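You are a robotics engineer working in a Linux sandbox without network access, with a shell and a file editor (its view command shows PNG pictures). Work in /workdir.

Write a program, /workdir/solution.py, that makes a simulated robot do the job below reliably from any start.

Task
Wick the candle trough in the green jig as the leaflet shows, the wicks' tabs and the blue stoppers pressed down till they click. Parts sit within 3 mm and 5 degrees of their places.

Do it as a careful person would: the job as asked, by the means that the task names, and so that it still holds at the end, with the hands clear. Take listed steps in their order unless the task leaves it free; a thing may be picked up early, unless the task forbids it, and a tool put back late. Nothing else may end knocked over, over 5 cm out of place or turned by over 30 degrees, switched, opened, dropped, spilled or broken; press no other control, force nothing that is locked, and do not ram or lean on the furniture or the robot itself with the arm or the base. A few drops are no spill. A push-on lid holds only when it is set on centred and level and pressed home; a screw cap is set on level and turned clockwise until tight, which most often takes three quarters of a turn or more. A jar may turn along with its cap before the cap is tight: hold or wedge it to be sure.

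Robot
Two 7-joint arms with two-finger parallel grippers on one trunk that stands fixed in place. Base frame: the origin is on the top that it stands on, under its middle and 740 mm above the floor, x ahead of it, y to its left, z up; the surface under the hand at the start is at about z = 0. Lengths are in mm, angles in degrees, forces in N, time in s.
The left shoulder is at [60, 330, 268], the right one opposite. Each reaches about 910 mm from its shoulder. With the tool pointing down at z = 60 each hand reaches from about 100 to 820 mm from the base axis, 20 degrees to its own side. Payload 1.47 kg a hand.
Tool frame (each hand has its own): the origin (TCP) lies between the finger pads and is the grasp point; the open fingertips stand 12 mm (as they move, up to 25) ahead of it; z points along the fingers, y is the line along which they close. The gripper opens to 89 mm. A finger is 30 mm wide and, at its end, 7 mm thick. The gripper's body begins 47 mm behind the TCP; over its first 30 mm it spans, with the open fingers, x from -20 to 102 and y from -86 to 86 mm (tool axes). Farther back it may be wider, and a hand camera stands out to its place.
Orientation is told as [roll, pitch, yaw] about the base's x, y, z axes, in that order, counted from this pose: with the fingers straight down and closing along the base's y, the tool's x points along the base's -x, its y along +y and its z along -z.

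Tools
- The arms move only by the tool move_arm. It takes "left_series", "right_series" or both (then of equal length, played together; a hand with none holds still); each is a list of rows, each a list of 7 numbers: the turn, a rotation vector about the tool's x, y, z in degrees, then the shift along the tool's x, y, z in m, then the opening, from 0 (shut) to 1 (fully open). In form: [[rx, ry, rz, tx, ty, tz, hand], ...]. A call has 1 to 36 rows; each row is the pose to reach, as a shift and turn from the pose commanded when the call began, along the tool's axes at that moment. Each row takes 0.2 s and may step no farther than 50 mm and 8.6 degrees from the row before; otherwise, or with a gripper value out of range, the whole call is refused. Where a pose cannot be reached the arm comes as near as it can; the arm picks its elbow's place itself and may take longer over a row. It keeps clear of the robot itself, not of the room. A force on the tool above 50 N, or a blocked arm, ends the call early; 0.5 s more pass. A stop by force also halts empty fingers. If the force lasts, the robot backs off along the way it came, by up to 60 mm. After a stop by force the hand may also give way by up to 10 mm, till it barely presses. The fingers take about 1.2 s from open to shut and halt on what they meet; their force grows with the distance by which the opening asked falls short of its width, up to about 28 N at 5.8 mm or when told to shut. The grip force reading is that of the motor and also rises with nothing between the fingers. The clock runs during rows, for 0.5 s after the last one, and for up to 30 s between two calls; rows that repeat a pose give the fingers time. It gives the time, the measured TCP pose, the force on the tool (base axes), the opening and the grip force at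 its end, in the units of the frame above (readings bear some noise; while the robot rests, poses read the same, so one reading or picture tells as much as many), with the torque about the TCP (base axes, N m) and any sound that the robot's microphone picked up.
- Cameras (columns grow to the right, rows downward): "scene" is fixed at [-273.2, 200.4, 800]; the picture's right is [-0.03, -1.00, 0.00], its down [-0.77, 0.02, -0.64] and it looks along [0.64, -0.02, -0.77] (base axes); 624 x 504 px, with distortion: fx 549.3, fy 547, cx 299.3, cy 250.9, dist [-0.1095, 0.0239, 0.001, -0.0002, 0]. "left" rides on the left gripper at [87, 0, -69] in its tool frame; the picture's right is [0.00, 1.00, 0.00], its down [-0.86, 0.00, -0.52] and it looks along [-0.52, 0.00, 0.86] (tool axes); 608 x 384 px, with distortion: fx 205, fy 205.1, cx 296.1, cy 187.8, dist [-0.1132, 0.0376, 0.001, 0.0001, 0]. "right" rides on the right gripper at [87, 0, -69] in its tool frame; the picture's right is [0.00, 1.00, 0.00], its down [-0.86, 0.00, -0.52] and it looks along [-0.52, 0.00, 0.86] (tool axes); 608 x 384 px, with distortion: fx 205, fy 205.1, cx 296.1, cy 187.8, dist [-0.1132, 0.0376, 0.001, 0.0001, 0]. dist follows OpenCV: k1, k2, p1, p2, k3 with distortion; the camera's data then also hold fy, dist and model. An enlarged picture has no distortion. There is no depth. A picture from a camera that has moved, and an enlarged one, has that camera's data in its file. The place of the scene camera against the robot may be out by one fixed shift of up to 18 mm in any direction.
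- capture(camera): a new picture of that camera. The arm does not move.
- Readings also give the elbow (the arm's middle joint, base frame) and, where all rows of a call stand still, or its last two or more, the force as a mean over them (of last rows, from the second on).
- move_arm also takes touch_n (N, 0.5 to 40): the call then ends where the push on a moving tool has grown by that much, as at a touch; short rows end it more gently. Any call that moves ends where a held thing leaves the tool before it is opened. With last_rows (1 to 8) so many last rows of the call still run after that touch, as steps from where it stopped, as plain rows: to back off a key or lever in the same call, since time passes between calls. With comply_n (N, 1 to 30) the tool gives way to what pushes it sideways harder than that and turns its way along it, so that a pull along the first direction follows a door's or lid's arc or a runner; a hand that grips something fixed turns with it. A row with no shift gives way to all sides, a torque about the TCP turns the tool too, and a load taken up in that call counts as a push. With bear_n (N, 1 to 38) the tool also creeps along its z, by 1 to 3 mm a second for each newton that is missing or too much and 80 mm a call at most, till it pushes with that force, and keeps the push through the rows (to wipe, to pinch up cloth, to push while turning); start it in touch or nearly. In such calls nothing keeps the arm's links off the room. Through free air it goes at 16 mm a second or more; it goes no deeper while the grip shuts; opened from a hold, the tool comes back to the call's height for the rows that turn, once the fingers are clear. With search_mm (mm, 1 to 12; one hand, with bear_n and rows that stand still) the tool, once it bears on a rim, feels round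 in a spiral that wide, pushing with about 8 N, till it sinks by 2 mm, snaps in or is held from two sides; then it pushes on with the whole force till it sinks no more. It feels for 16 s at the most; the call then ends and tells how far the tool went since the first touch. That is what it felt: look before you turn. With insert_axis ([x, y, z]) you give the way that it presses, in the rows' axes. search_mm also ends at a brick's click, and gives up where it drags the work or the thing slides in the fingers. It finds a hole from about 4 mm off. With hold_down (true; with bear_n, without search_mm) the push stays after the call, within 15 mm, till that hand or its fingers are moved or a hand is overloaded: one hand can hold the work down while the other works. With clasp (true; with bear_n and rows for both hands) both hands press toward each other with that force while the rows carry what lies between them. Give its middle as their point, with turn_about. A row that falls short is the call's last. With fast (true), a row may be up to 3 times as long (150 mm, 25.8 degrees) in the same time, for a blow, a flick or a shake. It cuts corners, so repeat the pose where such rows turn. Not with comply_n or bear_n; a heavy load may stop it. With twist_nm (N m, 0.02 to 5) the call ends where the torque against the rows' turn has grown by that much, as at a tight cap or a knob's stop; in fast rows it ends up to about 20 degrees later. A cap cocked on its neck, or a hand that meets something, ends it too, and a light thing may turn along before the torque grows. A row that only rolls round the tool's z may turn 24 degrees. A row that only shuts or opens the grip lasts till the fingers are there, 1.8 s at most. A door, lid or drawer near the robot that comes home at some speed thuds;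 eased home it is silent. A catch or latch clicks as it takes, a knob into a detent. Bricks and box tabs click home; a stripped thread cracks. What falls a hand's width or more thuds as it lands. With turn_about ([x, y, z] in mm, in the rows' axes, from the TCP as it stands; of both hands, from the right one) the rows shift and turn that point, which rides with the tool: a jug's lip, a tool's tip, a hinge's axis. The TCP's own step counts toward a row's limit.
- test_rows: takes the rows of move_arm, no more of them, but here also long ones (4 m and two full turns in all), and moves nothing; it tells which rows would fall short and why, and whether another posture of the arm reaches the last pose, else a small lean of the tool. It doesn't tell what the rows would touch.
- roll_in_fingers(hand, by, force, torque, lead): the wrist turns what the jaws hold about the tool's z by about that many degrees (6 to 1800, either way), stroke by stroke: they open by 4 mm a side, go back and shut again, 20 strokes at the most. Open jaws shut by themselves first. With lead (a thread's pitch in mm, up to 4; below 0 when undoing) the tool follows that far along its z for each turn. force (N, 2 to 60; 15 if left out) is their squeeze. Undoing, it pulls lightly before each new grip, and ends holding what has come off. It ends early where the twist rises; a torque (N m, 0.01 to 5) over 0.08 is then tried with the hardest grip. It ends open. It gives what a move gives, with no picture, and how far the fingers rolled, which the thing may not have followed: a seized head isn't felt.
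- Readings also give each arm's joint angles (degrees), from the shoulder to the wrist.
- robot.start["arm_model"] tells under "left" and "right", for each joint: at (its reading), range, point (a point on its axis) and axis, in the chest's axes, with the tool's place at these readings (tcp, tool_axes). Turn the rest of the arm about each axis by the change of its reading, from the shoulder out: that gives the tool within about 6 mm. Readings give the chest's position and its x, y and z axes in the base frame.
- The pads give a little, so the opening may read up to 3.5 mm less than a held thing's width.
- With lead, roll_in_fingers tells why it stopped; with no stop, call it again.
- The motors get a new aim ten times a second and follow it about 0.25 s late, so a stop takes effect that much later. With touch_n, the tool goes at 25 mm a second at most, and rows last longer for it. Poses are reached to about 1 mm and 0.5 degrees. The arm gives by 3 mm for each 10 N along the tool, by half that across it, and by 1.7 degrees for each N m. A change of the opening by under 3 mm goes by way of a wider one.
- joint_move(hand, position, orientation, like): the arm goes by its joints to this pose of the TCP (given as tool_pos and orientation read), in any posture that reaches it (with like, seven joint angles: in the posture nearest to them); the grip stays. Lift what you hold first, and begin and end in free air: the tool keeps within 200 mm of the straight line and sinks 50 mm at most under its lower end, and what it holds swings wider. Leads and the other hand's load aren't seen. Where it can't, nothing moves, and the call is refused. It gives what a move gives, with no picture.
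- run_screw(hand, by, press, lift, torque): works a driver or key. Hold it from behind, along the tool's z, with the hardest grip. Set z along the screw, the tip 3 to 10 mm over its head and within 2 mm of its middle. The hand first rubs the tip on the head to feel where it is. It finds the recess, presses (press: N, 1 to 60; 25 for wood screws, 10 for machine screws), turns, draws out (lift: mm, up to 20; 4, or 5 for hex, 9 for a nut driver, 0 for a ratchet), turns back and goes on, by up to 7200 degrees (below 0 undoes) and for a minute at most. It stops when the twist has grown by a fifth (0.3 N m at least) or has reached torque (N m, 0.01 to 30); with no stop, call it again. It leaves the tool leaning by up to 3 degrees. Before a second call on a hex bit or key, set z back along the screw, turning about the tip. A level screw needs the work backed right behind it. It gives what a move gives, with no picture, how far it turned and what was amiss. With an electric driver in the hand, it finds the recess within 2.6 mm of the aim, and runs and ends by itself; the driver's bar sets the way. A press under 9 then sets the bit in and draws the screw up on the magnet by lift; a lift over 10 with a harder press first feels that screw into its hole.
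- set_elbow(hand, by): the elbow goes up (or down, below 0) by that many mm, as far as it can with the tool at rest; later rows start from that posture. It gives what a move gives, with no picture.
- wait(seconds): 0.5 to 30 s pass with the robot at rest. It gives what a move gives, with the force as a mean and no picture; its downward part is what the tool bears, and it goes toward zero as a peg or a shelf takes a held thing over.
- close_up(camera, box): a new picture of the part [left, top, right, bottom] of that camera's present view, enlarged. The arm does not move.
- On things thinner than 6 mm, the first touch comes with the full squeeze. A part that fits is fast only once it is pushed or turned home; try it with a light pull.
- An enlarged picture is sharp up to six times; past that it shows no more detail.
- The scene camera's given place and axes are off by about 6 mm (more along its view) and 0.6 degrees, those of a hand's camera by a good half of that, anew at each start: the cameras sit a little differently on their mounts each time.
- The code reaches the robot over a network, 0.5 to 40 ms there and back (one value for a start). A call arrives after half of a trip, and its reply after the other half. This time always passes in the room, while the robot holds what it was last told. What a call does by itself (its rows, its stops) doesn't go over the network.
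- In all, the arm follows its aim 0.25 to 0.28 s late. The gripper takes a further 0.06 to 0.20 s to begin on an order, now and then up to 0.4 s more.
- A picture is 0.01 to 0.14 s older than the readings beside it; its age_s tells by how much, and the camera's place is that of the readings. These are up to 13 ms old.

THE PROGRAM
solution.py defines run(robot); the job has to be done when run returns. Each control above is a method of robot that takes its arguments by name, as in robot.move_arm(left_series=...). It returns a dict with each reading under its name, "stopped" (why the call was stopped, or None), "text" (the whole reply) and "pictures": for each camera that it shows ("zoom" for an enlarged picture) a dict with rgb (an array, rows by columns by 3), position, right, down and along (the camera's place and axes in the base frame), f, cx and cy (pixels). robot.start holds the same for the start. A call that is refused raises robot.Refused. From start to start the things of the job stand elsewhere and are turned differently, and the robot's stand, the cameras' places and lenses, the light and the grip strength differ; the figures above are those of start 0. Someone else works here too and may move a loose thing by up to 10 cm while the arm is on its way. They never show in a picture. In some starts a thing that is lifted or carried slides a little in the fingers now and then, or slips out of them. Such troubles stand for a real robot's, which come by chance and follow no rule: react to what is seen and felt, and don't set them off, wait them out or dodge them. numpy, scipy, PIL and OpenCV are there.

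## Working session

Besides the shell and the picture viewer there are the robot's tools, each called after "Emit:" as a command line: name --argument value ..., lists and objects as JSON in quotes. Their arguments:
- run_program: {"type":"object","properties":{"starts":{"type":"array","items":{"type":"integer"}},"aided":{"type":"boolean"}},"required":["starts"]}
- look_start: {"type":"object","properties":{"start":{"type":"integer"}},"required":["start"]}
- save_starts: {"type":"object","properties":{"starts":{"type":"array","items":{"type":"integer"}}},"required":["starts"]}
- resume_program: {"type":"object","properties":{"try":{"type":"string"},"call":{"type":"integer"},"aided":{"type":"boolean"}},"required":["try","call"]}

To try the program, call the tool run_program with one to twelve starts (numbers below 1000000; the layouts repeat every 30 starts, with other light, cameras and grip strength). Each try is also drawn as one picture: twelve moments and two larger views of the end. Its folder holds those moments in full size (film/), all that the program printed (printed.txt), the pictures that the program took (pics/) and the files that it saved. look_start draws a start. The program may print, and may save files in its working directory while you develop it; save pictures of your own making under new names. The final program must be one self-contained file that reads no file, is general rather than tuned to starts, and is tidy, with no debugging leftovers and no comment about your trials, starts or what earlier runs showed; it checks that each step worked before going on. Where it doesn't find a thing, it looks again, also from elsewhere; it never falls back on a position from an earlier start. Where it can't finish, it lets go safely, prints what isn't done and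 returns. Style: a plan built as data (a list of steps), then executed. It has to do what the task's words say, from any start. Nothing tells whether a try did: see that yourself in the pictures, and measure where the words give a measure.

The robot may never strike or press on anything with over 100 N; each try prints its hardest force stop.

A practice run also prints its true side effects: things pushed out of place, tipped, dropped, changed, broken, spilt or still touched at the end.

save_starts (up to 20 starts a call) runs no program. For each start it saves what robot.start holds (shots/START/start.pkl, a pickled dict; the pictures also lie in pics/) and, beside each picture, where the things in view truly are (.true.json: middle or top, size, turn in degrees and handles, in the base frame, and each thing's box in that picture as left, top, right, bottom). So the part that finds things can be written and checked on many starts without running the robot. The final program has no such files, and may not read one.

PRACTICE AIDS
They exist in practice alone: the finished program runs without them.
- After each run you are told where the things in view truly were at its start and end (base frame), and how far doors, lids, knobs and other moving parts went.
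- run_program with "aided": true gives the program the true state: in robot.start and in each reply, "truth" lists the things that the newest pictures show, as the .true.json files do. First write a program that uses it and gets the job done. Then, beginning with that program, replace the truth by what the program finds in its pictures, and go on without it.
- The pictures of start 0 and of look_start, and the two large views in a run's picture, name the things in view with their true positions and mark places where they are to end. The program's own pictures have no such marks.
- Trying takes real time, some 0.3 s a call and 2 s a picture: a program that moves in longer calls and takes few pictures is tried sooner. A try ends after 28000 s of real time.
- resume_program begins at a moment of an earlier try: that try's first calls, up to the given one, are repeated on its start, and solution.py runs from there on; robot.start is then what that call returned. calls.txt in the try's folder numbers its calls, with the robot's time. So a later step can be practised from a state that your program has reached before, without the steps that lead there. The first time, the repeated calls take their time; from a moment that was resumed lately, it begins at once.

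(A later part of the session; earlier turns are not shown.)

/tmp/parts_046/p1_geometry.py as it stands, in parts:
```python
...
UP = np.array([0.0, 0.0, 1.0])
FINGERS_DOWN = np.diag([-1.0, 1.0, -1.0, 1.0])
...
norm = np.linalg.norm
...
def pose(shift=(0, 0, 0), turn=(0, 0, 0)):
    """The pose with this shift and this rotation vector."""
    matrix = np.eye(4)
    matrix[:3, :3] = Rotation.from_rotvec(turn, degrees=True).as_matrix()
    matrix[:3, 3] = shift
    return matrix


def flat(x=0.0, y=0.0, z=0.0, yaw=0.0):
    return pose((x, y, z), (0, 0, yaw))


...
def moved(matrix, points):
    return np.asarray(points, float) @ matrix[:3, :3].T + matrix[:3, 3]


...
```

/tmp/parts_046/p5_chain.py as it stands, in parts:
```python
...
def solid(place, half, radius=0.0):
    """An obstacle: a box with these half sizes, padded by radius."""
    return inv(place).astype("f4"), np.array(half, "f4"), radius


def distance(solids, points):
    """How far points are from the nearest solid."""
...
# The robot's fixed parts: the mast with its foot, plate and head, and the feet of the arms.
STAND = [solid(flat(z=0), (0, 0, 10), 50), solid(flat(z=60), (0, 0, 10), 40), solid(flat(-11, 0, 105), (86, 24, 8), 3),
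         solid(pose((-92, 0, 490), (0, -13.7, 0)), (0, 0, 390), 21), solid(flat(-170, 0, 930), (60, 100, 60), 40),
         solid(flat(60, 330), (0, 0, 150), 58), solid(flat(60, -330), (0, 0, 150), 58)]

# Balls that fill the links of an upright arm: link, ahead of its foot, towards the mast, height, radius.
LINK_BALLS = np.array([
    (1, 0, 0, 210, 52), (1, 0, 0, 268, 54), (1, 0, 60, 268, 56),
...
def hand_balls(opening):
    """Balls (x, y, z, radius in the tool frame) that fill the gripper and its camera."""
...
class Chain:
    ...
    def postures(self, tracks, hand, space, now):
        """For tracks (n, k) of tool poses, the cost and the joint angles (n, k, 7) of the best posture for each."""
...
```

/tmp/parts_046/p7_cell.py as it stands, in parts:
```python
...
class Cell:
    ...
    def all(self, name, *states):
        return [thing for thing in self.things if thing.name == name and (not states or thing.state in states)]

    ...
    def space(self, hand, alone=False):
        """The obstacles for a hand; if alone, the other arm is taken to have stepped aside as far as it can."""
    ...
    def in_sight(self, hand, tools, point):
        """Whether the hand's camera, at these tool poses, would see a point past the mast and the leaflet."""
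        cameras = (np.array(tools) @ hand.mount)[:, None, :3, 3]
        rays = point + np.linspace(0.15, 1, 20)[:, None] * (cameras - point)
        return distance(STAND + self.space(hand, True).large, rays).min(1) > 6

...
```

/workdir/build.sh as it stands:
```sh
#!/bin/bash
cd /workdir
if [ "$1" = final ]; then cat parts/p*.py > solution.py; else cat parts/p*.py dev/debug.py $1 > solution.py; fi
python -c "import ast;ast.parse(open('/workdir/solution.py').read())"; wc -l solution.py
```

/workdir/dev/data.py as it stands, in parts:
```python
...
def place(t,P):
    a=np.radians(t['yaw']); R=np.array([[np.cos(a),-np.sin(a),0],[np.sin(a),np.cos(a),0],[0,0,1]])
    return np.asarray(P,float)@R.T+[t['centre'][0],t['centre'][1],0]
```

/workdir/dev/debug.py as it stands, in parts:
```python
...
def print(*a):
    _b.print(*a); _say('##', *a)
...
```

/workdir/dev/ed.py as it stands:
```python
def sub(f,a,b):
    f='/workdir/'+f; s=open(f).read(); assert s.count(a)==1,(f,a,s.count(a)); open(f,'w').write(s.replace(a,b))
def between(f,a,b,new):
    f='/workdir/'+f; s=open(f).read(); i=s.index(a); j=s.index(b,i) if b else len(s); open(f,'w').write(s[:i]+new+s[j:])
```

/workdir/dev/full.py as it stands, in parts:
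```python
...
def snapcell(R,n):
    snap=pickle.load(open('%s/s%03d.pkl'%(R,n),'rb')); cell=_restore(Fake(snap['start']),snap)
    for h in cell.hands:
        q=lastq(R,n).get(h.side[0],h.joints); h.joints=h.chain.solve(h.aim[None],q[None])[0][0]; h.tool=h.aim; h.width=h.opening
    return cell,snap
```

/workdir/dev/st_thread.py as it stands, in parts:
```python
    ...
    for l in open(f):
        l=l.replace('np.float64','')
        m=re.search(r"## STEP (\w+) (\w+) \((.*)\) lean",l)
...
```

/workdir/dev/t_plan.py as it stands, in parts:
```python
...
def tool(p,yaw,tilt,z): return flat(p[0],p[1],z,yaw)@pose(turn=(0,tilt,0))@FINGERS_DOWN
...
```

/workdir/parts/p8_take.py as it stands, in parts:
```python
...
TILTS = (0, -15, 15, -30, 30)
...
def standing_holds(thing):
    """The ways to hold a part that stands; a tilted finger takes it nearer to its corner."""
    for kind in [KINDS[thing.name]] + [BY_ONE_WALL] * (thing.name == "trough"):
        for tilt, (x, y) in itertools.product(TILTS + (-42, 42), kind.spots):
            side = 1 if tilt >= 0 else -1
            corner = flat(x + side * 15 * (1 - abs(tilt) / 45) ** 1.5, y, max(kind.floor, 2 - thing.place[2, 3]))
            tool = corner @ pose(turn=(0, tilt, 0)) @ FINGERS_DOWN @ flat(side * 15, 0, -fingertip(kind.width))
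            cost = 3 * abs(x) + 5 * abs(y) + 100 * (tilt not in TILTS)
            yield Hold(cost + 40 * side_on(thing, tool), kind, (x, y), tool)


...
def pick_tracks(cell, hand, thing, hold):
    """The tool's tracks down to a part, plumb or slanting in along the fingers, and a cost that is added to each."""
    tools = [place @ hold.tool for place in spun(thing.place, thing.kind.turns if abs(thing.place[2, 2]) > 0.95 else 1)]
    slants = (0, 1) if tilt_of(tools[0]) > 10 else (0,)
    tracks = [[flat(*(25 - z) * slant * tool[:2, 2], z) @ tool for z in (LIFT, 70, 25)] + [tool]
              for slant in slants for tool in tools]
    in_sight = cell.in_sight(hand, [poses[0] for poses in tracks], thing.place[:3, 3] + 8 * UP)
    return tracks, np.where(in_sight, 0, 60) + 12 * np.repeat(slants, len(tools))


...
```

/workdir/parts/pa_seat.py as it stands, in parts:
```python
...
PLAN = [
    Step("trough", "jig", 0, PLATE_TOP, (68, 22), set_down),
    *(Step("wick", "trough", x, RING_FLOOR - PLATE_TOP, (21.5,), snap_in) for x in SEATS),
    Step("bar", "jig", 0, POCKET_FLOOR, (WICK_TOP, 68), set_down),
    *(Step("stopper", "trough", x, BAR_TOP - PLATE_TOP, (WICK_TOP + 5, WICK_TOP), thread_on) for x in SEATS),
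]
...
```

View /workdir/v/a.png

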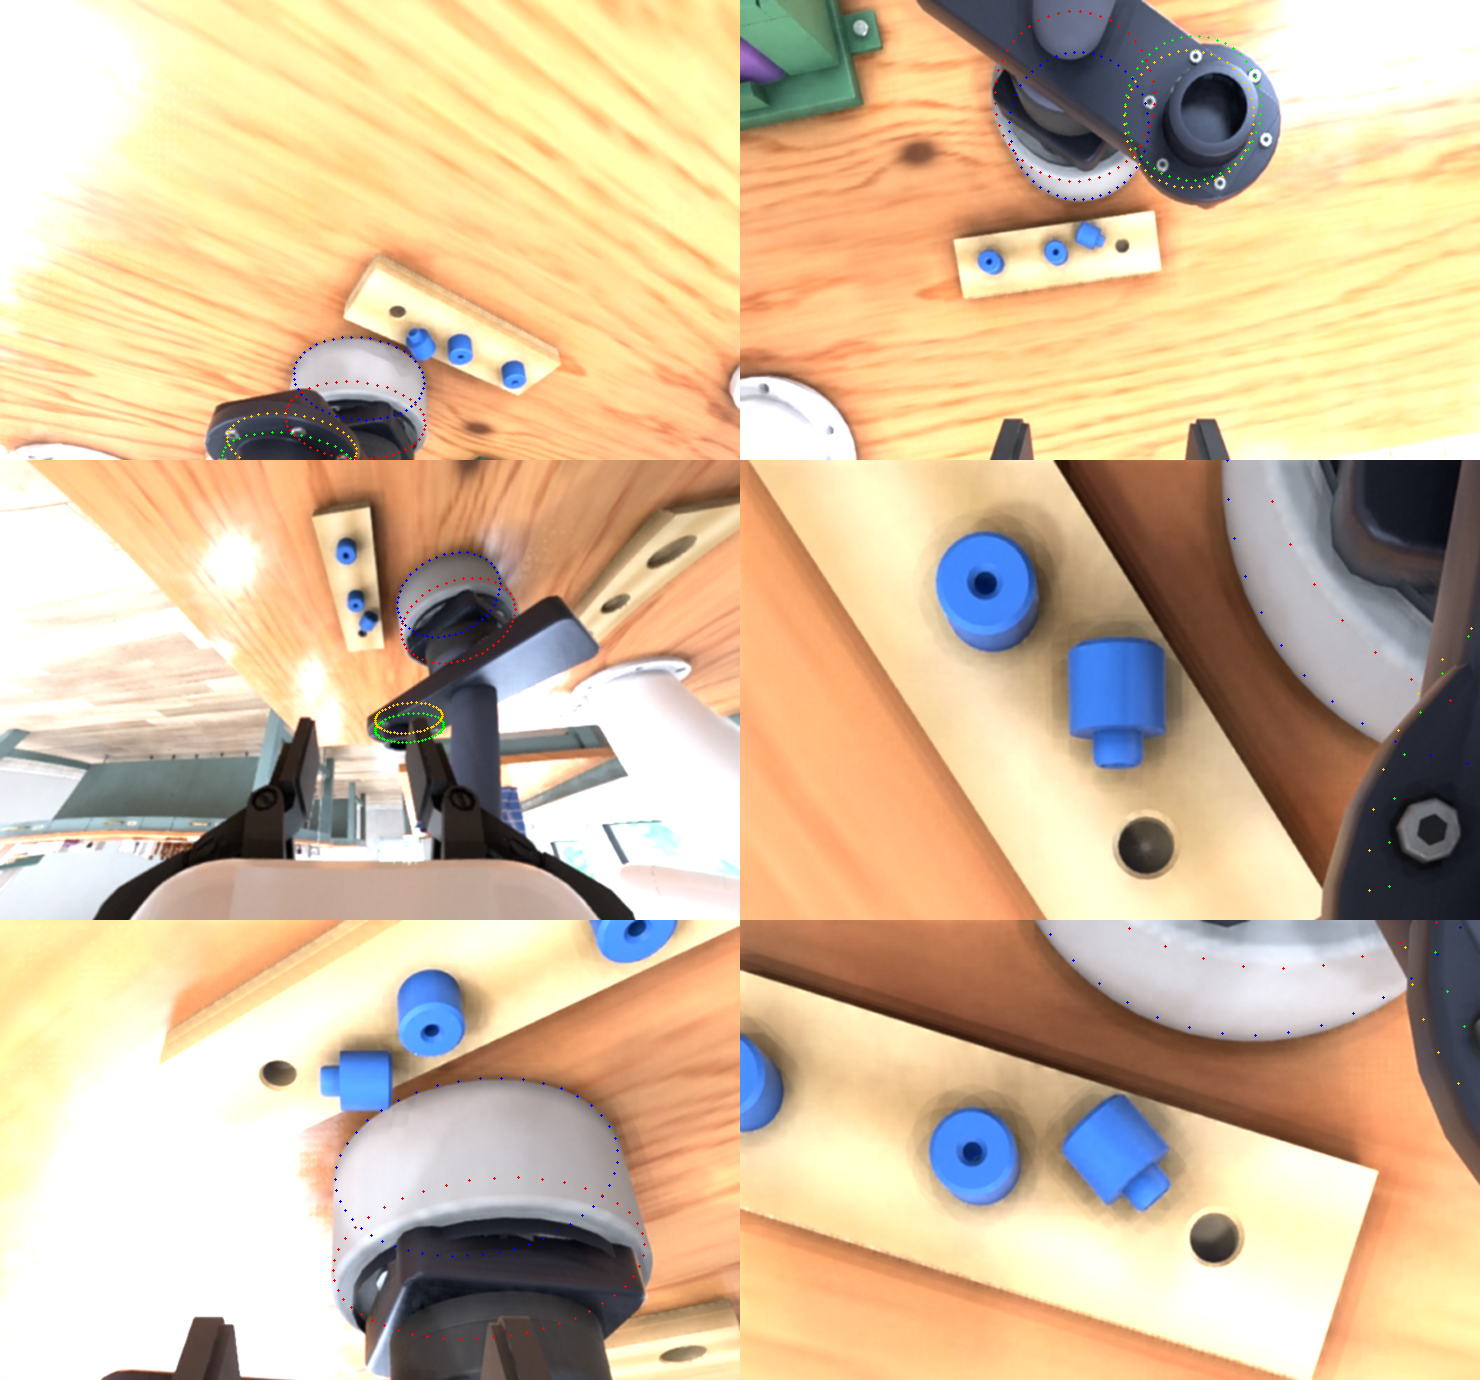

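```bash
cd /workdir; cat > /tmp/e4.py <<'E'
exec(open('/workdir/dev/ed.py').read())
between('parts/p5_chain.py','STAND = [','\n# Balls that fill the links','''STAND = [solid(flat(z=10), (0, 0, 22), 50), solid(flat(z=60), (0, 0, 10), 40), solid(flat(-2, 0, 101), (77, 23, 7), 3),
         solid(flat(-79, 0, 98), (25, 12, 0), 7), solid(flat(-79, 0, 98), (12, 25, 0), 7),
         solid(pose((-92, 0, 490), (0, -13.7, 0)), (0, 0, 390), 21), solid(flat(-170, 0, 930), (60, 100, 60), 40),
         solid(flat(60, 330), (0, 0, 150), 58), solid(flat(60, -330), (0, 0, 150), 58)]
''')
sub('parts/p8_take.py','TILTS + (-42, 42)','(*TILTS, 42)')
sub('parts/p8_take.py','''    in_sight = cell.in_sight(hand, [poses[0] for poses in tracks], thing.place[:3, 3] + 8 * UP)
    return tracks, np.where(in_sight, 0, 60) + 12 * np.repeat(slants, len(tools))
''','''    in_sight = cell.in_sight(hand, np.concatenate(tracks), thing.place[:3, 3] + 8 * UP).reshape(len(tracks), -1).all(1)
    return tracks, np.where(in_sight, 0, 120) + 12 * np.repeat(slants, len(tools))
''')
E
python /tmp/e4.py; awk 'length>120' parts/*.py; cat > /tmp/t_acc.py <<'E'
exec(open('/workdir/dev/full.py').read())
import re
for f in sorted(glob.glob('/workdir/runs/0[34]*_start*/log.txt')):
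    best=[]
    for l in open(f):
        m=re.match(r'\s*\d+ (\d+) (move_|joint) (\w) t\d+ \[([^\]]*)\] \[([^\]]*)\] F \[([^\]]*)\] w ([\d.]+)',l)
        if not m: continue
        p=np.array(m[4].split(','),float)
        if norm(p[:2])>170 or p[2]>200: continue
        T=pose(p,Rotation.from_euler('xyz',np.array(m[5].split(),float),degrees=True).as_rotvec(degrees=True))@FINGERS_DOWN
        b=hand_balls(float(m[7])); d=np.array([distance([s],moved(T,b[:,:3]))-b[:,3] for s in STAND])
        best.append((d.min(),m[1],p,m[5],np.unravel_index(d.argmin(),d.shape),m[6]))
    if best and min(b[0] for b in best)<5:
        b=min(best,key=lambda b:b[0]); print(f.split('/')[-2],'%.1f'%b[0],b[1:4],[int(x) for x in b[4]],b[5])
E
python /tmp/t_acc.py
```

```text
030_start16 3.4 ('220', array([ -35.2, -155.3,  151. ]), '  0 -12 -92') [5, 4] -0.2, -0.5, -0.7
030_start19 4.6 ('360', array([ 49. ,  74.5, 117. ]), '  0 -12 149') [5, 22] -0.6, 0.3, 0.0
031_start19 5.0 ('225', array([148.7,  30. ,  54. ]), '  0  45 111') [2, 22] -0.1, 0.4, -0.2
033_start46 -0.5 ('324', array([-39.3,  81.2,  41.1]), '  0   0 -48') [4, 12] 0.3, 0.7, 0.7
042_start102 4.7 ('517', array([ 61.1, 102.3, 116.3]), '  0 -12  75') [5, 4] -0.9, -0.8, -0.7
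042_start97 4.9 ('484', array([-71.8, -85.4, 116.6]), '   0  -12 -172') [5, 10] 0.5, -0.8, 0.0
047_start76 3.7 ('219', array([-72.1,  54.4,  45.7]), '  0  30 100') [0, 15] 0.0, -0.1, -0.4
```

```bash
cd /workdir; cat > /tmp/t76.py <<'E'
exec(open('/workdir/dev/t_fallen.py').read().split("if __name__")[0])
cell,snap=snapcell('/workdir/runs/046_start76',1151)
thing=min(cell.all('stopper'),key=lambda t:t.place[0,3]); thing.state='loose'
P0=thing.place; step=PLAN[-1]
for dx,dy in((0,0),(0,-3),(0,-6),(3,0),(33,30),(67,60)):
      thing.place=flat(dx,dy)@P0; out=[]
      for hand in cell.hands:
        for hold in standing_holds(thing):
            tracks,extra=pick_tracks(cell,hand,thing,hold)
            c,j=hand.chain.postures(np.array(tracks),hand_balls(27),cell.space(hand,True),None)
            if np.isfinite(c).any(): out.append('%s%d:%s%s'%(hand.side[0],round(hold.tool[2,0]*10),np.round(np.sort((c+extra)[np.isfinite(c)]))[:3],'s'*int((c+extra).argmin()>11)))
      print(thing.place[:2,3].round(),' '.join(out),flush=True)
E
python /tmp/t76.py; grep "STEP stopper" runs/047_start{16,76}/log.txt | sed 's/np.float64//g'
```

```text
[-72.  51.] l-3:[76.]s l-5:[72.]s l7:[62.]s r-5:[62. 63.]s r5:[182.]s r7:[60. 68.]s
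[-72.  48.] l-5:[76.]s l7:[68.]s r-5:[68. 70.]s r5:[190.]s r7:[65. 74.]s
[-72.  45.] l-5:[81.]s r-5:[73.]s r7:[70.]s
[-69.  51.] l-3:[79.]s l-5:[78.]s l7:[67.]s r-5:[64. 69.]s r5:[184.]s r7:[66. 72.]s
[-39.  81.] l-3:[45. 55. 58.] l-5:[38. 49.] l5:[49. 60.] l7:[33. 45.] r-5:[27. 39. 40.] r5:[48. 56. 57.] r7:[29. 30. 37.]
[ -5. 111.] l0:[25. 28. 34.] l-3:[37. 38. 49.] l3:[34. 37. 49.] l-5:[19. 31.] l5:[20. 31.] l7:[17. 29. 31.] r0:[77.] r-3:[10. 15. 22.] r3:[17. 22. 38.] r-5:[11. 24. 25.] r5:[24. 25. 29.] r7:[12. 15. 18.]
runs/047_start16/log.txt: 270 ## STEP stopper loose (0, 'left', (-3.0), (0.0), (-10.0), (4.0)) lean 0 n 12 open 27
runs/047_start16/log.txt: 327 ## STEP stopper loose (0, 'left', (-3.0), (0.0), (-10.0), (4.0)) lean 0 n 12 open 27
runs/047_start16/log.txt: 371 ## STEP stopper loose (0, 'left', (0.0), (0.0), (-10.0), (3.0)) lean 0 n 12 open 27
runs/047_start76/log.txt: 250 ## STEP stopper loose (0, 'left', (5.0), (0.0), (-9.0), (4.0)) lean 0 n 12 open 27
runs/047_start76/log.txt: 289 ## STEP stopper loose (0, 'left', (-3.0), (0.0), (-10.0), (4.0)) lean 0 n 12 open 27
runs/047_start76/log.txt: 353 ## STEP stopper loose (0, 'left', (-3.0), (0.0), (-10.0), (4.0)) lean 0 n 12 open 27
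runs/047_start76/log.txt: 399 ## STEP stopper loose (0, 'left', (0.0), (0.0), (-10.0), (3.0)) lean 0 n 12 open 27
```

```bash
cd /workdir; ./build.sh
```

```text
1845 solution.py
```

Emit:
run_program --starts '[131,132,133,134,135,136,137,138,139,166,150,151]' --aided true

```text
start 131: the program ran to its end; ended at 464 s after 359 calls; force stops 0; side effects: none; picture: runs/048_start131/film.png
truly, at the start (base frame, mm): candle trough middle [537.0, 310.0, 23.0], turned -146.0 degrees; centring bar middle [353.0, 418.0, 16.0], turned -142.0 degrees; trough wick middle [237.0, -48.0, 51.0], turned -131.0 degrees; wick stopper middle [169.0, 131.0, 18.0], turned -99.0 degrees; trough wick middle [207.0, -81.0, 51.0], turned -131.0 degrees; wick stopper middle [160.0, 87.0, 18.0], turned -99.0 degrees; trough wick middle [177.0, -115.0, 51.0], turned -131.0 degrees; wick stopper middle [151.0, 43.0, 18.0], turned -99.0 degrees; leaflet middle [593.0, 56.0, 133.0], turned -137.0 degrees; wick holder middle [207.0, -81.0, 7.0], turned -131.0 degrees; bar rest middle [344.0, 428.0, 6.0], turned -142.0 degrees; stopper holder middle [160.0, 87.0, 7.0], turned -102.0 degrees
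truly, at the end (base frame, mm): candle trough middle [327.0, 203.0, 35.0], turned -135.0 degrees; centring bar middle [327.0, 203.0, 62.0], turned -135.0 degrees; trough wick middle [288.0, 164.0, 62.0], turned -105.0 degrees; wick stopper middle [288.0, 164.0, 70.0], turned -29.0 degrees; trough wick middle [327.0, 203.0, 62.0], turned -75.0 degrees; wick stopper middle [327.0, 203.0, 70.0], turned -84.0 degrees; trough wick middle [366.0, 242.0, 62.0], turned -75.0 degrees; wick stopper middle [366.0, 242.0, 70.0], turned -77.0 degrees; stopper holder middle [160.0, 87.0, 7.0], turned -101.0 degrees; bar rest middle [344.0, 428.0, 6.0], turned -142.0 degrees; leaflet middle [593.0, 56.0, 133.0], turned -137.0 degrees; wick holder middle [206.0, -80.0, 7.0], turned -131.0 degrees
The trough is wicked.
real time 422

start 132: the program ran to its end; ended at 581 s after 429 calls; force stops 0; side effects: none; picture: runs/048_start132/film.png
truly, at the start (base frame, mm): candle trough middle [539.0, 353.0, 23.0], turned -132.0 degrees; centring bar middle [456.0, 510.0, 16.0], turned -143.0 degrees; trough wick middle [255.0, -95.0, 51.0], turned -164.0 degrees; wick stopper middle [68.0, 162.0, 18.0], turned -164.0 degrees; trough wick middle [212.0, -107.0, 51.0], turned -164.0 degrees; wick stopper middle [25.0, 151.0, 18.0], turned -164.0 degrees; trough wick middle [168.0, -120.0, 51.0], turned -164.0 degrees; wick stopper middle [-19.0, 140.0, 18.0], turned -164.0 degrees; leaflet middle [564.0, 102.0, 133.0], turned -128.0 degrees; wick holder middle [212.0, -107.0, 7.0], turned -164.0 degrees; bar rest middle [449.0, 520.0, 6.0], turned -143.0 degrees
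truly, at the end (base frame, mm): candle trough middle [327.0, 203.0, 35.0], turned -135.0 degrees; centring bar middle [327.0, 203.0, 62.0], turned -135.0 degrees; trough wick middle [288.0, 164.0, 62.0], turned -135.0 degrees; wick stopper middle [327.0, 203.0, 70.0], turned 151.0 degrees; trough wick middle [327.0, 203.0, 62.0], turned -105.0 degrees; wick stopper middle [366.0, 242.0, 70.0], turned 132.0 degrees; trough wick middle [366.0, 242.0, 62.0], turned -105.0 degrees; wick stopper middle [288.0, 164.0, 70.0], turned 139.0 degrees; leaflet middle [564.0, 102.0, 133.0], turned -128.0 degrees; stopper holder middle [25.0, 152.0, 7.0], turned -166.0 degrees; wick holder middle [212.0, -107.0, 7.0], turned -164.0 degrees; bar rest middle [449.0, 520.0, 6.0], turned -143.0 degrees
the stopper left the fingers; trying again
The trough is wicked.
real time 515

start 133: the program ran to its end; ended at 465 s after 334 calls; force stops 0; side effects: none; picture: runs/048_start133/film.png
truly, at the start (base frame, mm): candle trough middle [111.0, 80.0, 23.0], turned -61.0 degrees; centring bar middle [10.0, -139.0, 16.0], turned -41.0 degrees; trough wick middle [518.0, -329.0, 51.0], turned -53.0 degrees; wick stopper middle [415.0, -383.0, 18.0], turned -53.0 degrees; trough wick middle [544.0, -365.0, 51.0], turned -53.0 degrees; wick stopper middle [440.0, -420.0, 18.0], turned -53.0 degrees; trough wick middle [571.0, -401.0, 51.0], turned -53.0 degrees; wick stopper middle [466.0, -457.0, 18.0], turned -53.0 degrees; stopper holder middle [440.0, -420.0, 7.0], turned -55.0 degrees; wick holder middle [544.0, -365.0, 7.0], turned -53.0 degrees; leaflet middle [489.0, -36.0, 133.0], turned -32.0 degrees
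truly, at the end (base frame, mm): candle trough middle [292.0, -167.0, 35.0], turned 135.0 degrees; centring bar middle [292.0, -167.0, 62.0], turned -45.0 degrees; trough wick middle [253.0, -128.0, 62.0], turned -15.0 degrees; wick stopper middle [253.0, -128.0, 70.0], turned -10.0 degrees; trough wick middle [292.0, -167.0, 62.0], turned -15.0 degrees; wick stopper middle [292.0, -167.0, 70.0], turned -10.0 degrees; trough wick middle [331.0, -206.0, 62.0], turned -15.0 degrees; wick stopper middle [330.0, -206.0, 70.0], turned -14.0 degrees; leaflet middle [489.0, -36.0, 133.0], turned -32.0 degrees; stopper holder middle [441.0, -420.0, 7.0], turned -55.0 degrees; bar rest middle [2.0, -149.0, 6.0], turned -41.0 degrees; wick holder middle [544.0, -365.0, 7.0], turned -53.0 degrees
The trough is wicked.
real time 403

start 134: the program ran to its end; ended at 509 s after 400 calls; force stops 0; side effects: none; picture: runs/048_start134/film.png
truly, at the start (base frame, mm): candle trough middle [609.0, 293.0, 23.0], turned -84.0 degrees; centring bar middle [443.0, 513.0, 16.0], turned -139.0 degrees; trough wick middle [237.0, 38.0, 51.0], turned -148.0 degrees; wick stopper middle [127.0, 136.0, 18.0], turned -139.0 degrees; trough wick middle [199.0, 14.0, 51.0], turned -148.0 degrees; wick stopper middle [92.0, 107.0, 18.0], turned -139.0 degrees; trough wick middle [161.0, -10.0, 51.0], turned -148.0 degrees; wick stopper middle [57.0, 79.0, 18.0], turned -139.0 degrees; leaflet middle [426.0, -3.0, 133.0], turned -131.0 degrees; wick holder middle [199.0, 14.0, 7.0], turned -148.0 degrees; bar rest middle [434.0, 523.0, 6.0], turned -139.0 degrees
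truly, at the end (base frame, mm): candle trough middle [328.0, 203.0, 35.0], turned -135.0 degrees; centring bar middle [328.0, 203.0, 62.0], turned -135.0 degrees; trough wick middle [289.0, 164.0, 62.0], turned -135.0 degrees; wick stopper middle [289.0, 164.0, 70.0], turned -165.0 degrees; trough wick middle [328.0, 203.0, 62.0], turned -105.0 degrees; wick stopper middle [328.0, 203.0, 70.0], turned -164.0 degrees; trough wick middle [367.0, 242.0, 62.0], turned -105.0 degrees; wick stopper middle [367.0, 242.0, 70.0], turned 118.0 degrees; leaflet middle [426.0, -3.0, 133.0], turned -131.0 degrees; wick holder middle [198.0, 15.0, 7.0], turned -148.0 degrees; stopper holder middle [92.0, 108.0, 7.0], turned -141.0 degrees; bar rest middle [434.0, 523.0, 6.0], turned -139.0 degrees
The trough is wicked.
real time 446

start 135: the program ran to its end; ended at 478 s after 356 calls; force stops 0; side effects: none; picture: runs/048_start135/film.png
truly, at the start (base frame, mm): candle trough middle [539.0, 342.0, 23.0], turned -128.0 degrees; centring bar middle [464.0, 491.0, 16.0], turned -120.0 degrees; trough wick middle [341.0, 36.0, 51.0], turned -142.0 degrees; wick stopper middle [186.0, 199.0, 18.0], turned -143.0 degrees; trough wick middle [306.0, 9.0, 51.0], turned -142.0 degrees; wick stopper middle [148.0, 173.0, 18.0], turned -143.0 degrees; trough wick middle [270.0, -19.0, 51.0], turned -142.0 degrees; wick stopper middle [111.0, 148.0, 18.0], turned -143.0 degrees; leaflet middle [551.0, -20.0, 133.0], turned -129.0 degrees; wick holder middle [306.0, 9.0, 7.0], turned -142.0 degrees; bar rest middle [452.0, 498.0, 6.0], turned -120.0 degrees; stopper holder middle [148.0, 173.0, 7.0], turned -145.0 degrees
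truly, at the end (base frame, mm): candle trough middle [328.0, 203.0, 35.0], turned -135.0 degrees; centring bar middle [327.0, 203.0, 62.0], turned -135.0 degrees; trough wick middle [289.0, 164.0, 62.0], turned -135.0 degrees; wick stopper middle [289.0, 164.0, 70.0], turned -133.0 degrees; trough wick middle [328.0, 203.0, 62.0], turned -135.0 degrees; wick stopper middle [327.0, 203.0, 70.0], turned -134.0 degrees; trough wick middle [367.0, 242.0, 62.0], turned -105.0 degrees; wick stopper middle [366.0, 242.0, 70.0], turned -126.0 degrees; wick holder middle [305.0, 9.0, 7.0], turned -142.0 degrees; stopper holder middle [148.0, 173.0, 7.0], turned -146.0 degrees; leaflet middle [551.0, -20.0, 133.0], turned -129.0 degrees; bar rest middle [452.0, 498.0, 6.0], turned -120.0 degrees
The trough is wicked.
real time 416

start 136: the program ran to its end; ended at 446 s after 340 calls; force stops 0; side effects: none; picture: runs/048_start136/film.png
truly, at the start (base frame, mm): candle trough middle [460.0, 275.0, 23.0], turned -140.0 degrees; centring bar middle [389.0, 429.0, 16.0], turned -140.0 degrees; trough wick middle [136.0, -97.0, 51.0], turned -143.0 degrees; wick stopper middle [-5.0, 112.0, 18.0], turned -136.0 degrees; trough wick middle [100.0, -124.0, 51.0], turned -143.0 degrees; wick stopper middle [-38.0, 82.0, 18.0], turned -136.0 degrees; wick stopper middle [-72.0, 52.0, 18.0], turned -136.0 degrees; leaflet middle [469.0, -37.0, 133.0], turned -146.0 degrees; bar rest middle [381.0, 439.0, 6.0], turned -140.0 degrees; wick holder middle [100.0, -124.0, 7.0], turned -143.0 degrees
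truly, at the end (base frame, mm): candle trough middle [257.0, 132.0, 35.0], turned -135.0 degrees; centring bar middle [257.0, 133.0, 62.0], turned -135.0 degrees; trough wick middle [218.0, 93.0, 62.0], turned -136.0 degrees; wick stopper middle [218.0, 94.0, 70.0], turned -96.0 degrees; trough wick middle [257.0, 132.0, 62.0], turned -105.0 degrees; wick stopper middle [257.0, 133.0, 70.0], turned -26.0 degrees; trough wick middle [295.0, 171.0, 62.0], turned -75.0 degrees; wick stopper middle [295.0, 172.0, 70.0], turned -22.0 degrees; leaflet middle [469.0, -37.0, 133.0], turned -146.0 degrees; stopper holder middle [-38.0, 82.0, 7.0], turned -138.0 degrees; wick holder middle [100.0, -123.0, 7.0], turned -144.0 degrees; bar rest middle [381.0, 439.0, 6.0], turned -140.0 degrees
The trough is wicked.
real time 399

start 137: the program ran to its end; ended at 489 s after 364 calls; force stops 0; side effects: none; picture: runs/048_start137/film.png
truly, at the start (base frame, mm): candle trough middle [339.0, 321.0, 23.0], turned -79.0 degrees; centring bar middle [185.0, 419.0, 16.0], turned -93.0 degrees; trough wick middle [214.0, -141.0, 51.0], turned -55.0 degrees; wick stopper middle [37.0, -110.0, 18.0], turned -72.0 degrees; trough wick middle [240.0, -178.0, 51.0], turned -55.0 degrees; wick stopper middle [49.0, -153.0, 18.0], turned -72.0 degrees; trough wick middle [266.0, -214.0, 51.0], turned -55.0 degrees; wick stopper middle [62.0, -197.0, 18.0], turned -72.0 degrees; leaflet middle [516.0, 49.0, 133.0], turned -86.0 degrees; wick holder middle [240.0, -178.0, 7.0], turned -55.0 degrees
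truly, at the end (base frame, mm): candle trough middle [187.0, 75.0, 35.0], turned -90.0 degrees; centring bar middle [188.0, 75.0, 62.0], turned 90.0 degrees; trough wick middle [188.0, 20.0, 62.0], turned -60.0 degrees; wick stopper middle [188.0, 20.0, 70.0], turned -11.0 degrees; trough wick middle [187.0, 75.0, 62.0], turned -60.0 degrees; wick stopper middle [188.0, 75.0, 70.0], turned -4.0 degrees; trough wick middle [187.0, 130.0, 62.0], turned -30.0 degrees; wick stopper middle [188.0, 130.0, 70.0], turned 91.0 degrees; leaflet middle [516.0, 49.0, 133.0], turned -86.0 degrees; wick holder middle [239.0, -177.0, 7.0], turned -55.0 degrees; stopper holder middle [49.0, -154.0, 7.0], turned -74.0 degrees; bar rest middle [172.0, 420.0, 6.0], turned -93.0 degrees
The trough is wicked.
real time 427

start 138: the program ran to its end; ended at 497 s after 372 calls; force stops 0; side effects: none; picture: runs/048_start138/film.png
truly, at the start (base frame, mm): candle trough middle [256.0, 507.0, 23.0], turned -77.0 degrees; centring bar middle [83.0, 509.0, 16.0], turned -63.0 degrees; trough wick middle [214.0, -97.0, 51.0], turned -84.0 degrees; wick stopper middle [114.0, 38.0, 18.0], turned -88.0 degrees; trough wick middle [219.0, -141.0, 51.0], turned -84.0 degrees; wick stopper middle [114.0, -7.0, 18.0], turned -88.0 degrees; trough wick middle [223.0, -186.0, 51.0], turned -84.0 degrees; leaflet middle [466.0, 100.0, 133.0], turned -73.0 degrees; wick holder middle [219.0, -141.0, 7.0], turned -84.0 degrees
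truly, at the end (base frame, mm): candle trough middle [188.0, 175.0, 35.0], turned 90.0 degrees; centring bar middle [188.0, 175.0, 62.0], turned 90.0 degrees; trough wick middle [188.0, 120.0, 62.0], turned -90.0 degrees; wick stopper middle [188.0, 120.0, 70.0], turned -81.0 degrees; trough wick middle [188.0, 175.0, 62.0], turned -60.0 degrees; wick stopper middle [188.0, 175.0, 70.0], turned -109.0 degrees; trough wick middle [188.0, 230.0, 62.0], turned 168.0 degrees; wick stopper middle [188.0, 230.0, 70.0], turned -131.0 degrees; stopper holder middle [114.0, -7.0, 7.0], turned -91.0 degrees; leaflet middle [466.0, 100.0, 133.0], turned -73.0 degrees; wick holder middle [218.0, -141.0, 7.0], turned -84.0 degrees; bar rest middle [71.0, 503.0, 6.0], turned -63.0 degrees
The trough is wicked.
real time 439

start 139: the program ran to its end; ended at 444 s after 329 calls; force stops 0; side effects: none; picture: runs/048_start139/film.png
truly, at the start (base frame, mm): candle trough middle [552.0, 368.0, 23.0], turned -121.0 degrees; centring bar middle [447.0, 527.0, 16.0], turned -117.0 degrees; trough wick middle [249.0, 24.0, 51.0], turned -147.0 degrees; wick stopper middle [105.0, 145.0, 18.0], turned -115.0 degrees; trough wick middle [211.0, -1.0, 51.0], turned -147.0 degrees; wick stopper middle [84.0, 105.0, 18.0], turned -115.0 degrees; trough wick middle [173.0, -26.0, 51.0], turned -147.0 degrees; leaflet middle [532.0, 36.0, 133.0], turned -121.0 degrees; bar rest middle [435.0, 533.0, 6.0], turned -117.0 degrees; wick holder middle [211.0, -1.0, 7.0], turned -147.0 degrees
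truly, at the end (base frame, mm): candle trough middle [327.0, 203.0, 35.0], turned -135.0 degrees; centring bar middle [327.0, 203.0, 62.0], turned -135.0 degrees; trough wick middle [288.0, 164.0, 62.0], turned -135.0 degrees; wick stopper middle [288.0, 164.0, 70.0], turned -74.0 degrees; trough wick middle [327.0, 203.0, 62.0], turned -105.0 degrees; wick stopper middle [327.0, 203.0, 70.0], turned -72.0 degrees; trough wick middle [366.0, 242.0, 62.0], turned -105.0 degrees; wick stopper middle [366.0, 242.0, 70.0], turned -66.0 degrees; leaflet middle [532.0, 36.0, 133.0], turned -121.0 degrees; wick holder middle [211.0, 0.0, 7.0], turned -147.0 degrees; stopper holder middle [84.0, 105.0, 7.0], turned -118.0 degrees; bar rest middle [435.0, 533.0, 6.0], turned -117.0 degrees
The trough is wicked.
real time 390

start 166: the program ran to its end; ended at 478 s after 354 calls; force stops 0; side effects: none; picture: runs/048_start166/film.png
truly, at the start (base frame, mm): candle trough middle [460.0, 275.0, 23.0], turned -140.0 degrees; centring bar middle [389.0, 429.0, 16.0], turned -140.0 degrees; trough wick middle [136.0, -97.0, 51.0], turned -143.0 degrees; wick stopper middle [-5.0, 112.0, 18.0], turned -136.0 degrees; trough wick middle [100.0, -124.0, 51.0], turned -143.0 degrees; wick stopper middle [-38.0, 82.0, 18.0], turned -136.0 degrees; wick stopper middle [-72.0, 52.0, 18.0], turned -136.0 degrees; leaflet middle [469.0, -37.0, 133.0], turned -146.0 degrees; bar rest middle [381.0, 439.0, 6.0], turned -140.0 degrees; wick holder middle [100.0, -124.0, 7.0], turned -143.0 degrees
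truly, at the end (base frame, mm): candle trough middle [256.0, 132.0, 35.0], turned -135.0 degrees; centring bar middle [256.0, 132.0, 62.0], turned -135.0 degrees; trough wick middle [218.0, 93.0, 62.0], turned -135.0 degrees; wick stopper middle [218.0, 93.0, 70.0], turned -54.0 degrees; trough wick middle [256.0, 132.0, 62.0], turned -105.0 degrees; wick stopper middle [256.0, 132.0, 70.0], turned -52.0 degrees; trough wick middle [295.0, 171.0, 62.0], turned -75.0 degrees; wick stopper middle [295.0, 171.0, 70.0], turned -36.0 degrees; leaflet middle [469.0, -37.0, 133.0], turned -146.0 degrees; stopper holder middle [-38.0, 82.0, 7.0], turned -138.0 degrees; wick holder middle [100.0, -123.0, 7.0], turned -144.0 degrees; bar rest middle [381.0, 439.0, 6.0], turned -140.0 degrees
The trough is wicked.
real time 432

start 150: the program ran to its end; ended at 544 s after 418 calls; force stops 0; side effects: none; picture: runs/048_start150/film.png
truly, at the start (base frame, mm): candle trough middle [565.0, 360.0, 23.0], turned -95.0 degrees; centring bar middle [376.0, 417.0, 16.0], turned -140.0 degrees; trough wick middle [160.0, 1.0, 51.0], turned -109.0 degrees; wick stopper middle [147.0, 175.0, 18.0], turned -130.0 degrees; trough wick middle [146.0, -41.0, 51.0], turned -109.0 degrees; wick stopper middle [117.0, 142.0, 18.0], turned -130.0 degrees; trough wick middle [131.0, -84.0, 51.0], turned -109.0 degrees; wick stopper middle [87.0, 109.0, 18.0], turned -130.0 degrees; leaflet middle [429.0, -7.0, 133.0], turned -138.0 degrees; bar rest middle [368.0, 427.0, 6.0], turned -140.0 degrees; stopper holder middle [117.0, 142.0, 7.0], turned -132.0 degrees
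truly, at the end (base frame, mm): candle trough middle [327.0, 203.0, 35.0], turned -135.0 degrees; centring bar middle [327.0, 202.0, 62.0], turned -135.0 degrees; trough wick middle [288.0, 164.0, 62.0], turned -75.0 degrees; wick stopper middle [288.0, 163.0, 70.0], turned -106.0 degrees; trough wick middle [327.0, 203.0, 62.0], turned -75.0 degrees; wick stopper middle [327.0, 202.0, 70.0], turned -102.0 degrees; trough wick middle [366.0, 242.0, 62.0], turned -45.0 degrees; wick stopper middle [366.0, 241.0, 70.0], turned -62.0 degrees; leaflet middle [429.0, -7.0, 133.0], turned -138.0 degrees; stopper holder middle [117.0, 142.0, 7.0], turned -132.0 degrees; bar rest middle [368.0, 427.0, 6.0], turned -140.0 degrees; wick holder middle [146.0, -41.0, 7.0], turned -108.0 degrees
The trough is wicked.
real time 465

start 151: the program ran to its end; ended at 651 s after 488 calls; force stops 0; side effects: none; picture: runs/048_start151/film.png
truly, at the start (base frame, mm): candle trough middle [169.0, 25.0, 23.0], turned -29.0 degrees; centring bar middle [-12.0, -117.0, 16.0], turned -49.0 degrees; trough wick middle [542.0, -268.0, 51.0], turned -65.0 degrees; wick stopper middle [232.0, -387.0, 18.0], turned -7.0 degrees; trough wick middle [561.0, -309.0, 51.0], turned -65.0 degrees; wick stopper middle [276.0, -394.0, 18.0], turned -7.0 degrees; trough wick middle [580.0, -350.0, 51.0], turned -65.0 degrees; wick stopper middle [321.0, -401.0, 18.0], turned -7.0 degrees; leaflet middle [548.0, 20.0, 133.0], turned -48.0 degrees; stopper holder middle [276.0, -394.0, 7.0], turned -9.0 degrees; wick holder middle [561.0, -309.0, 7.0], turned -65.0 degrees
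truly, at the end (base frame, mm): candle trough middle [292.0, -168.0, 35.0], turned -46.0 degrees; centring bar middle [292.0, -168.0, 62.0], turned -45.0 degrees; trough wick middle [331.0, -207.0, 62.0], turned -45.0 degrees; wick stopper middle [331.0, -207.0, 70.0], turned -12.0 degrees; trough wick middle [292.0, -168.0, 62.0], turned -45.0 degrees; wick stopper middle [292.0, -168.0, 70.0], turned 24.0 degrees; trough wick middle [254.0, -128.0, 62.0], turned -15.0 degrees; wick stopper middle [253.0, -128.0, 70.0], turned 160.0 degrees; stopper holder middle [277.0, -394.0, 7.0], turned -9.0 degrees; leaflet middle [548.0, 20.0, 133.0], turned -48.0 degrees; wick holder middle [561.0, -309.0, 7.0], turned -65.0 degrees; bar rest middle [-22.0, -126.0, 6.0], turned -49.0 degrees
The trough is wicked.
real time 537
```

```bash
cd /workdir && ./build.sh final && awk 'length>120' parts/*.py | head; wc -l solution.py; python -m pyflakes solution.py 2>&1 | head; grep -n -i -E "debug|truth|start [0-9]|trial|savefig|imwrite|open\(" solution.py | head -20
```

```text
1735 solution.py
1735 solution.py
python3.13: No module named pyflakes
```

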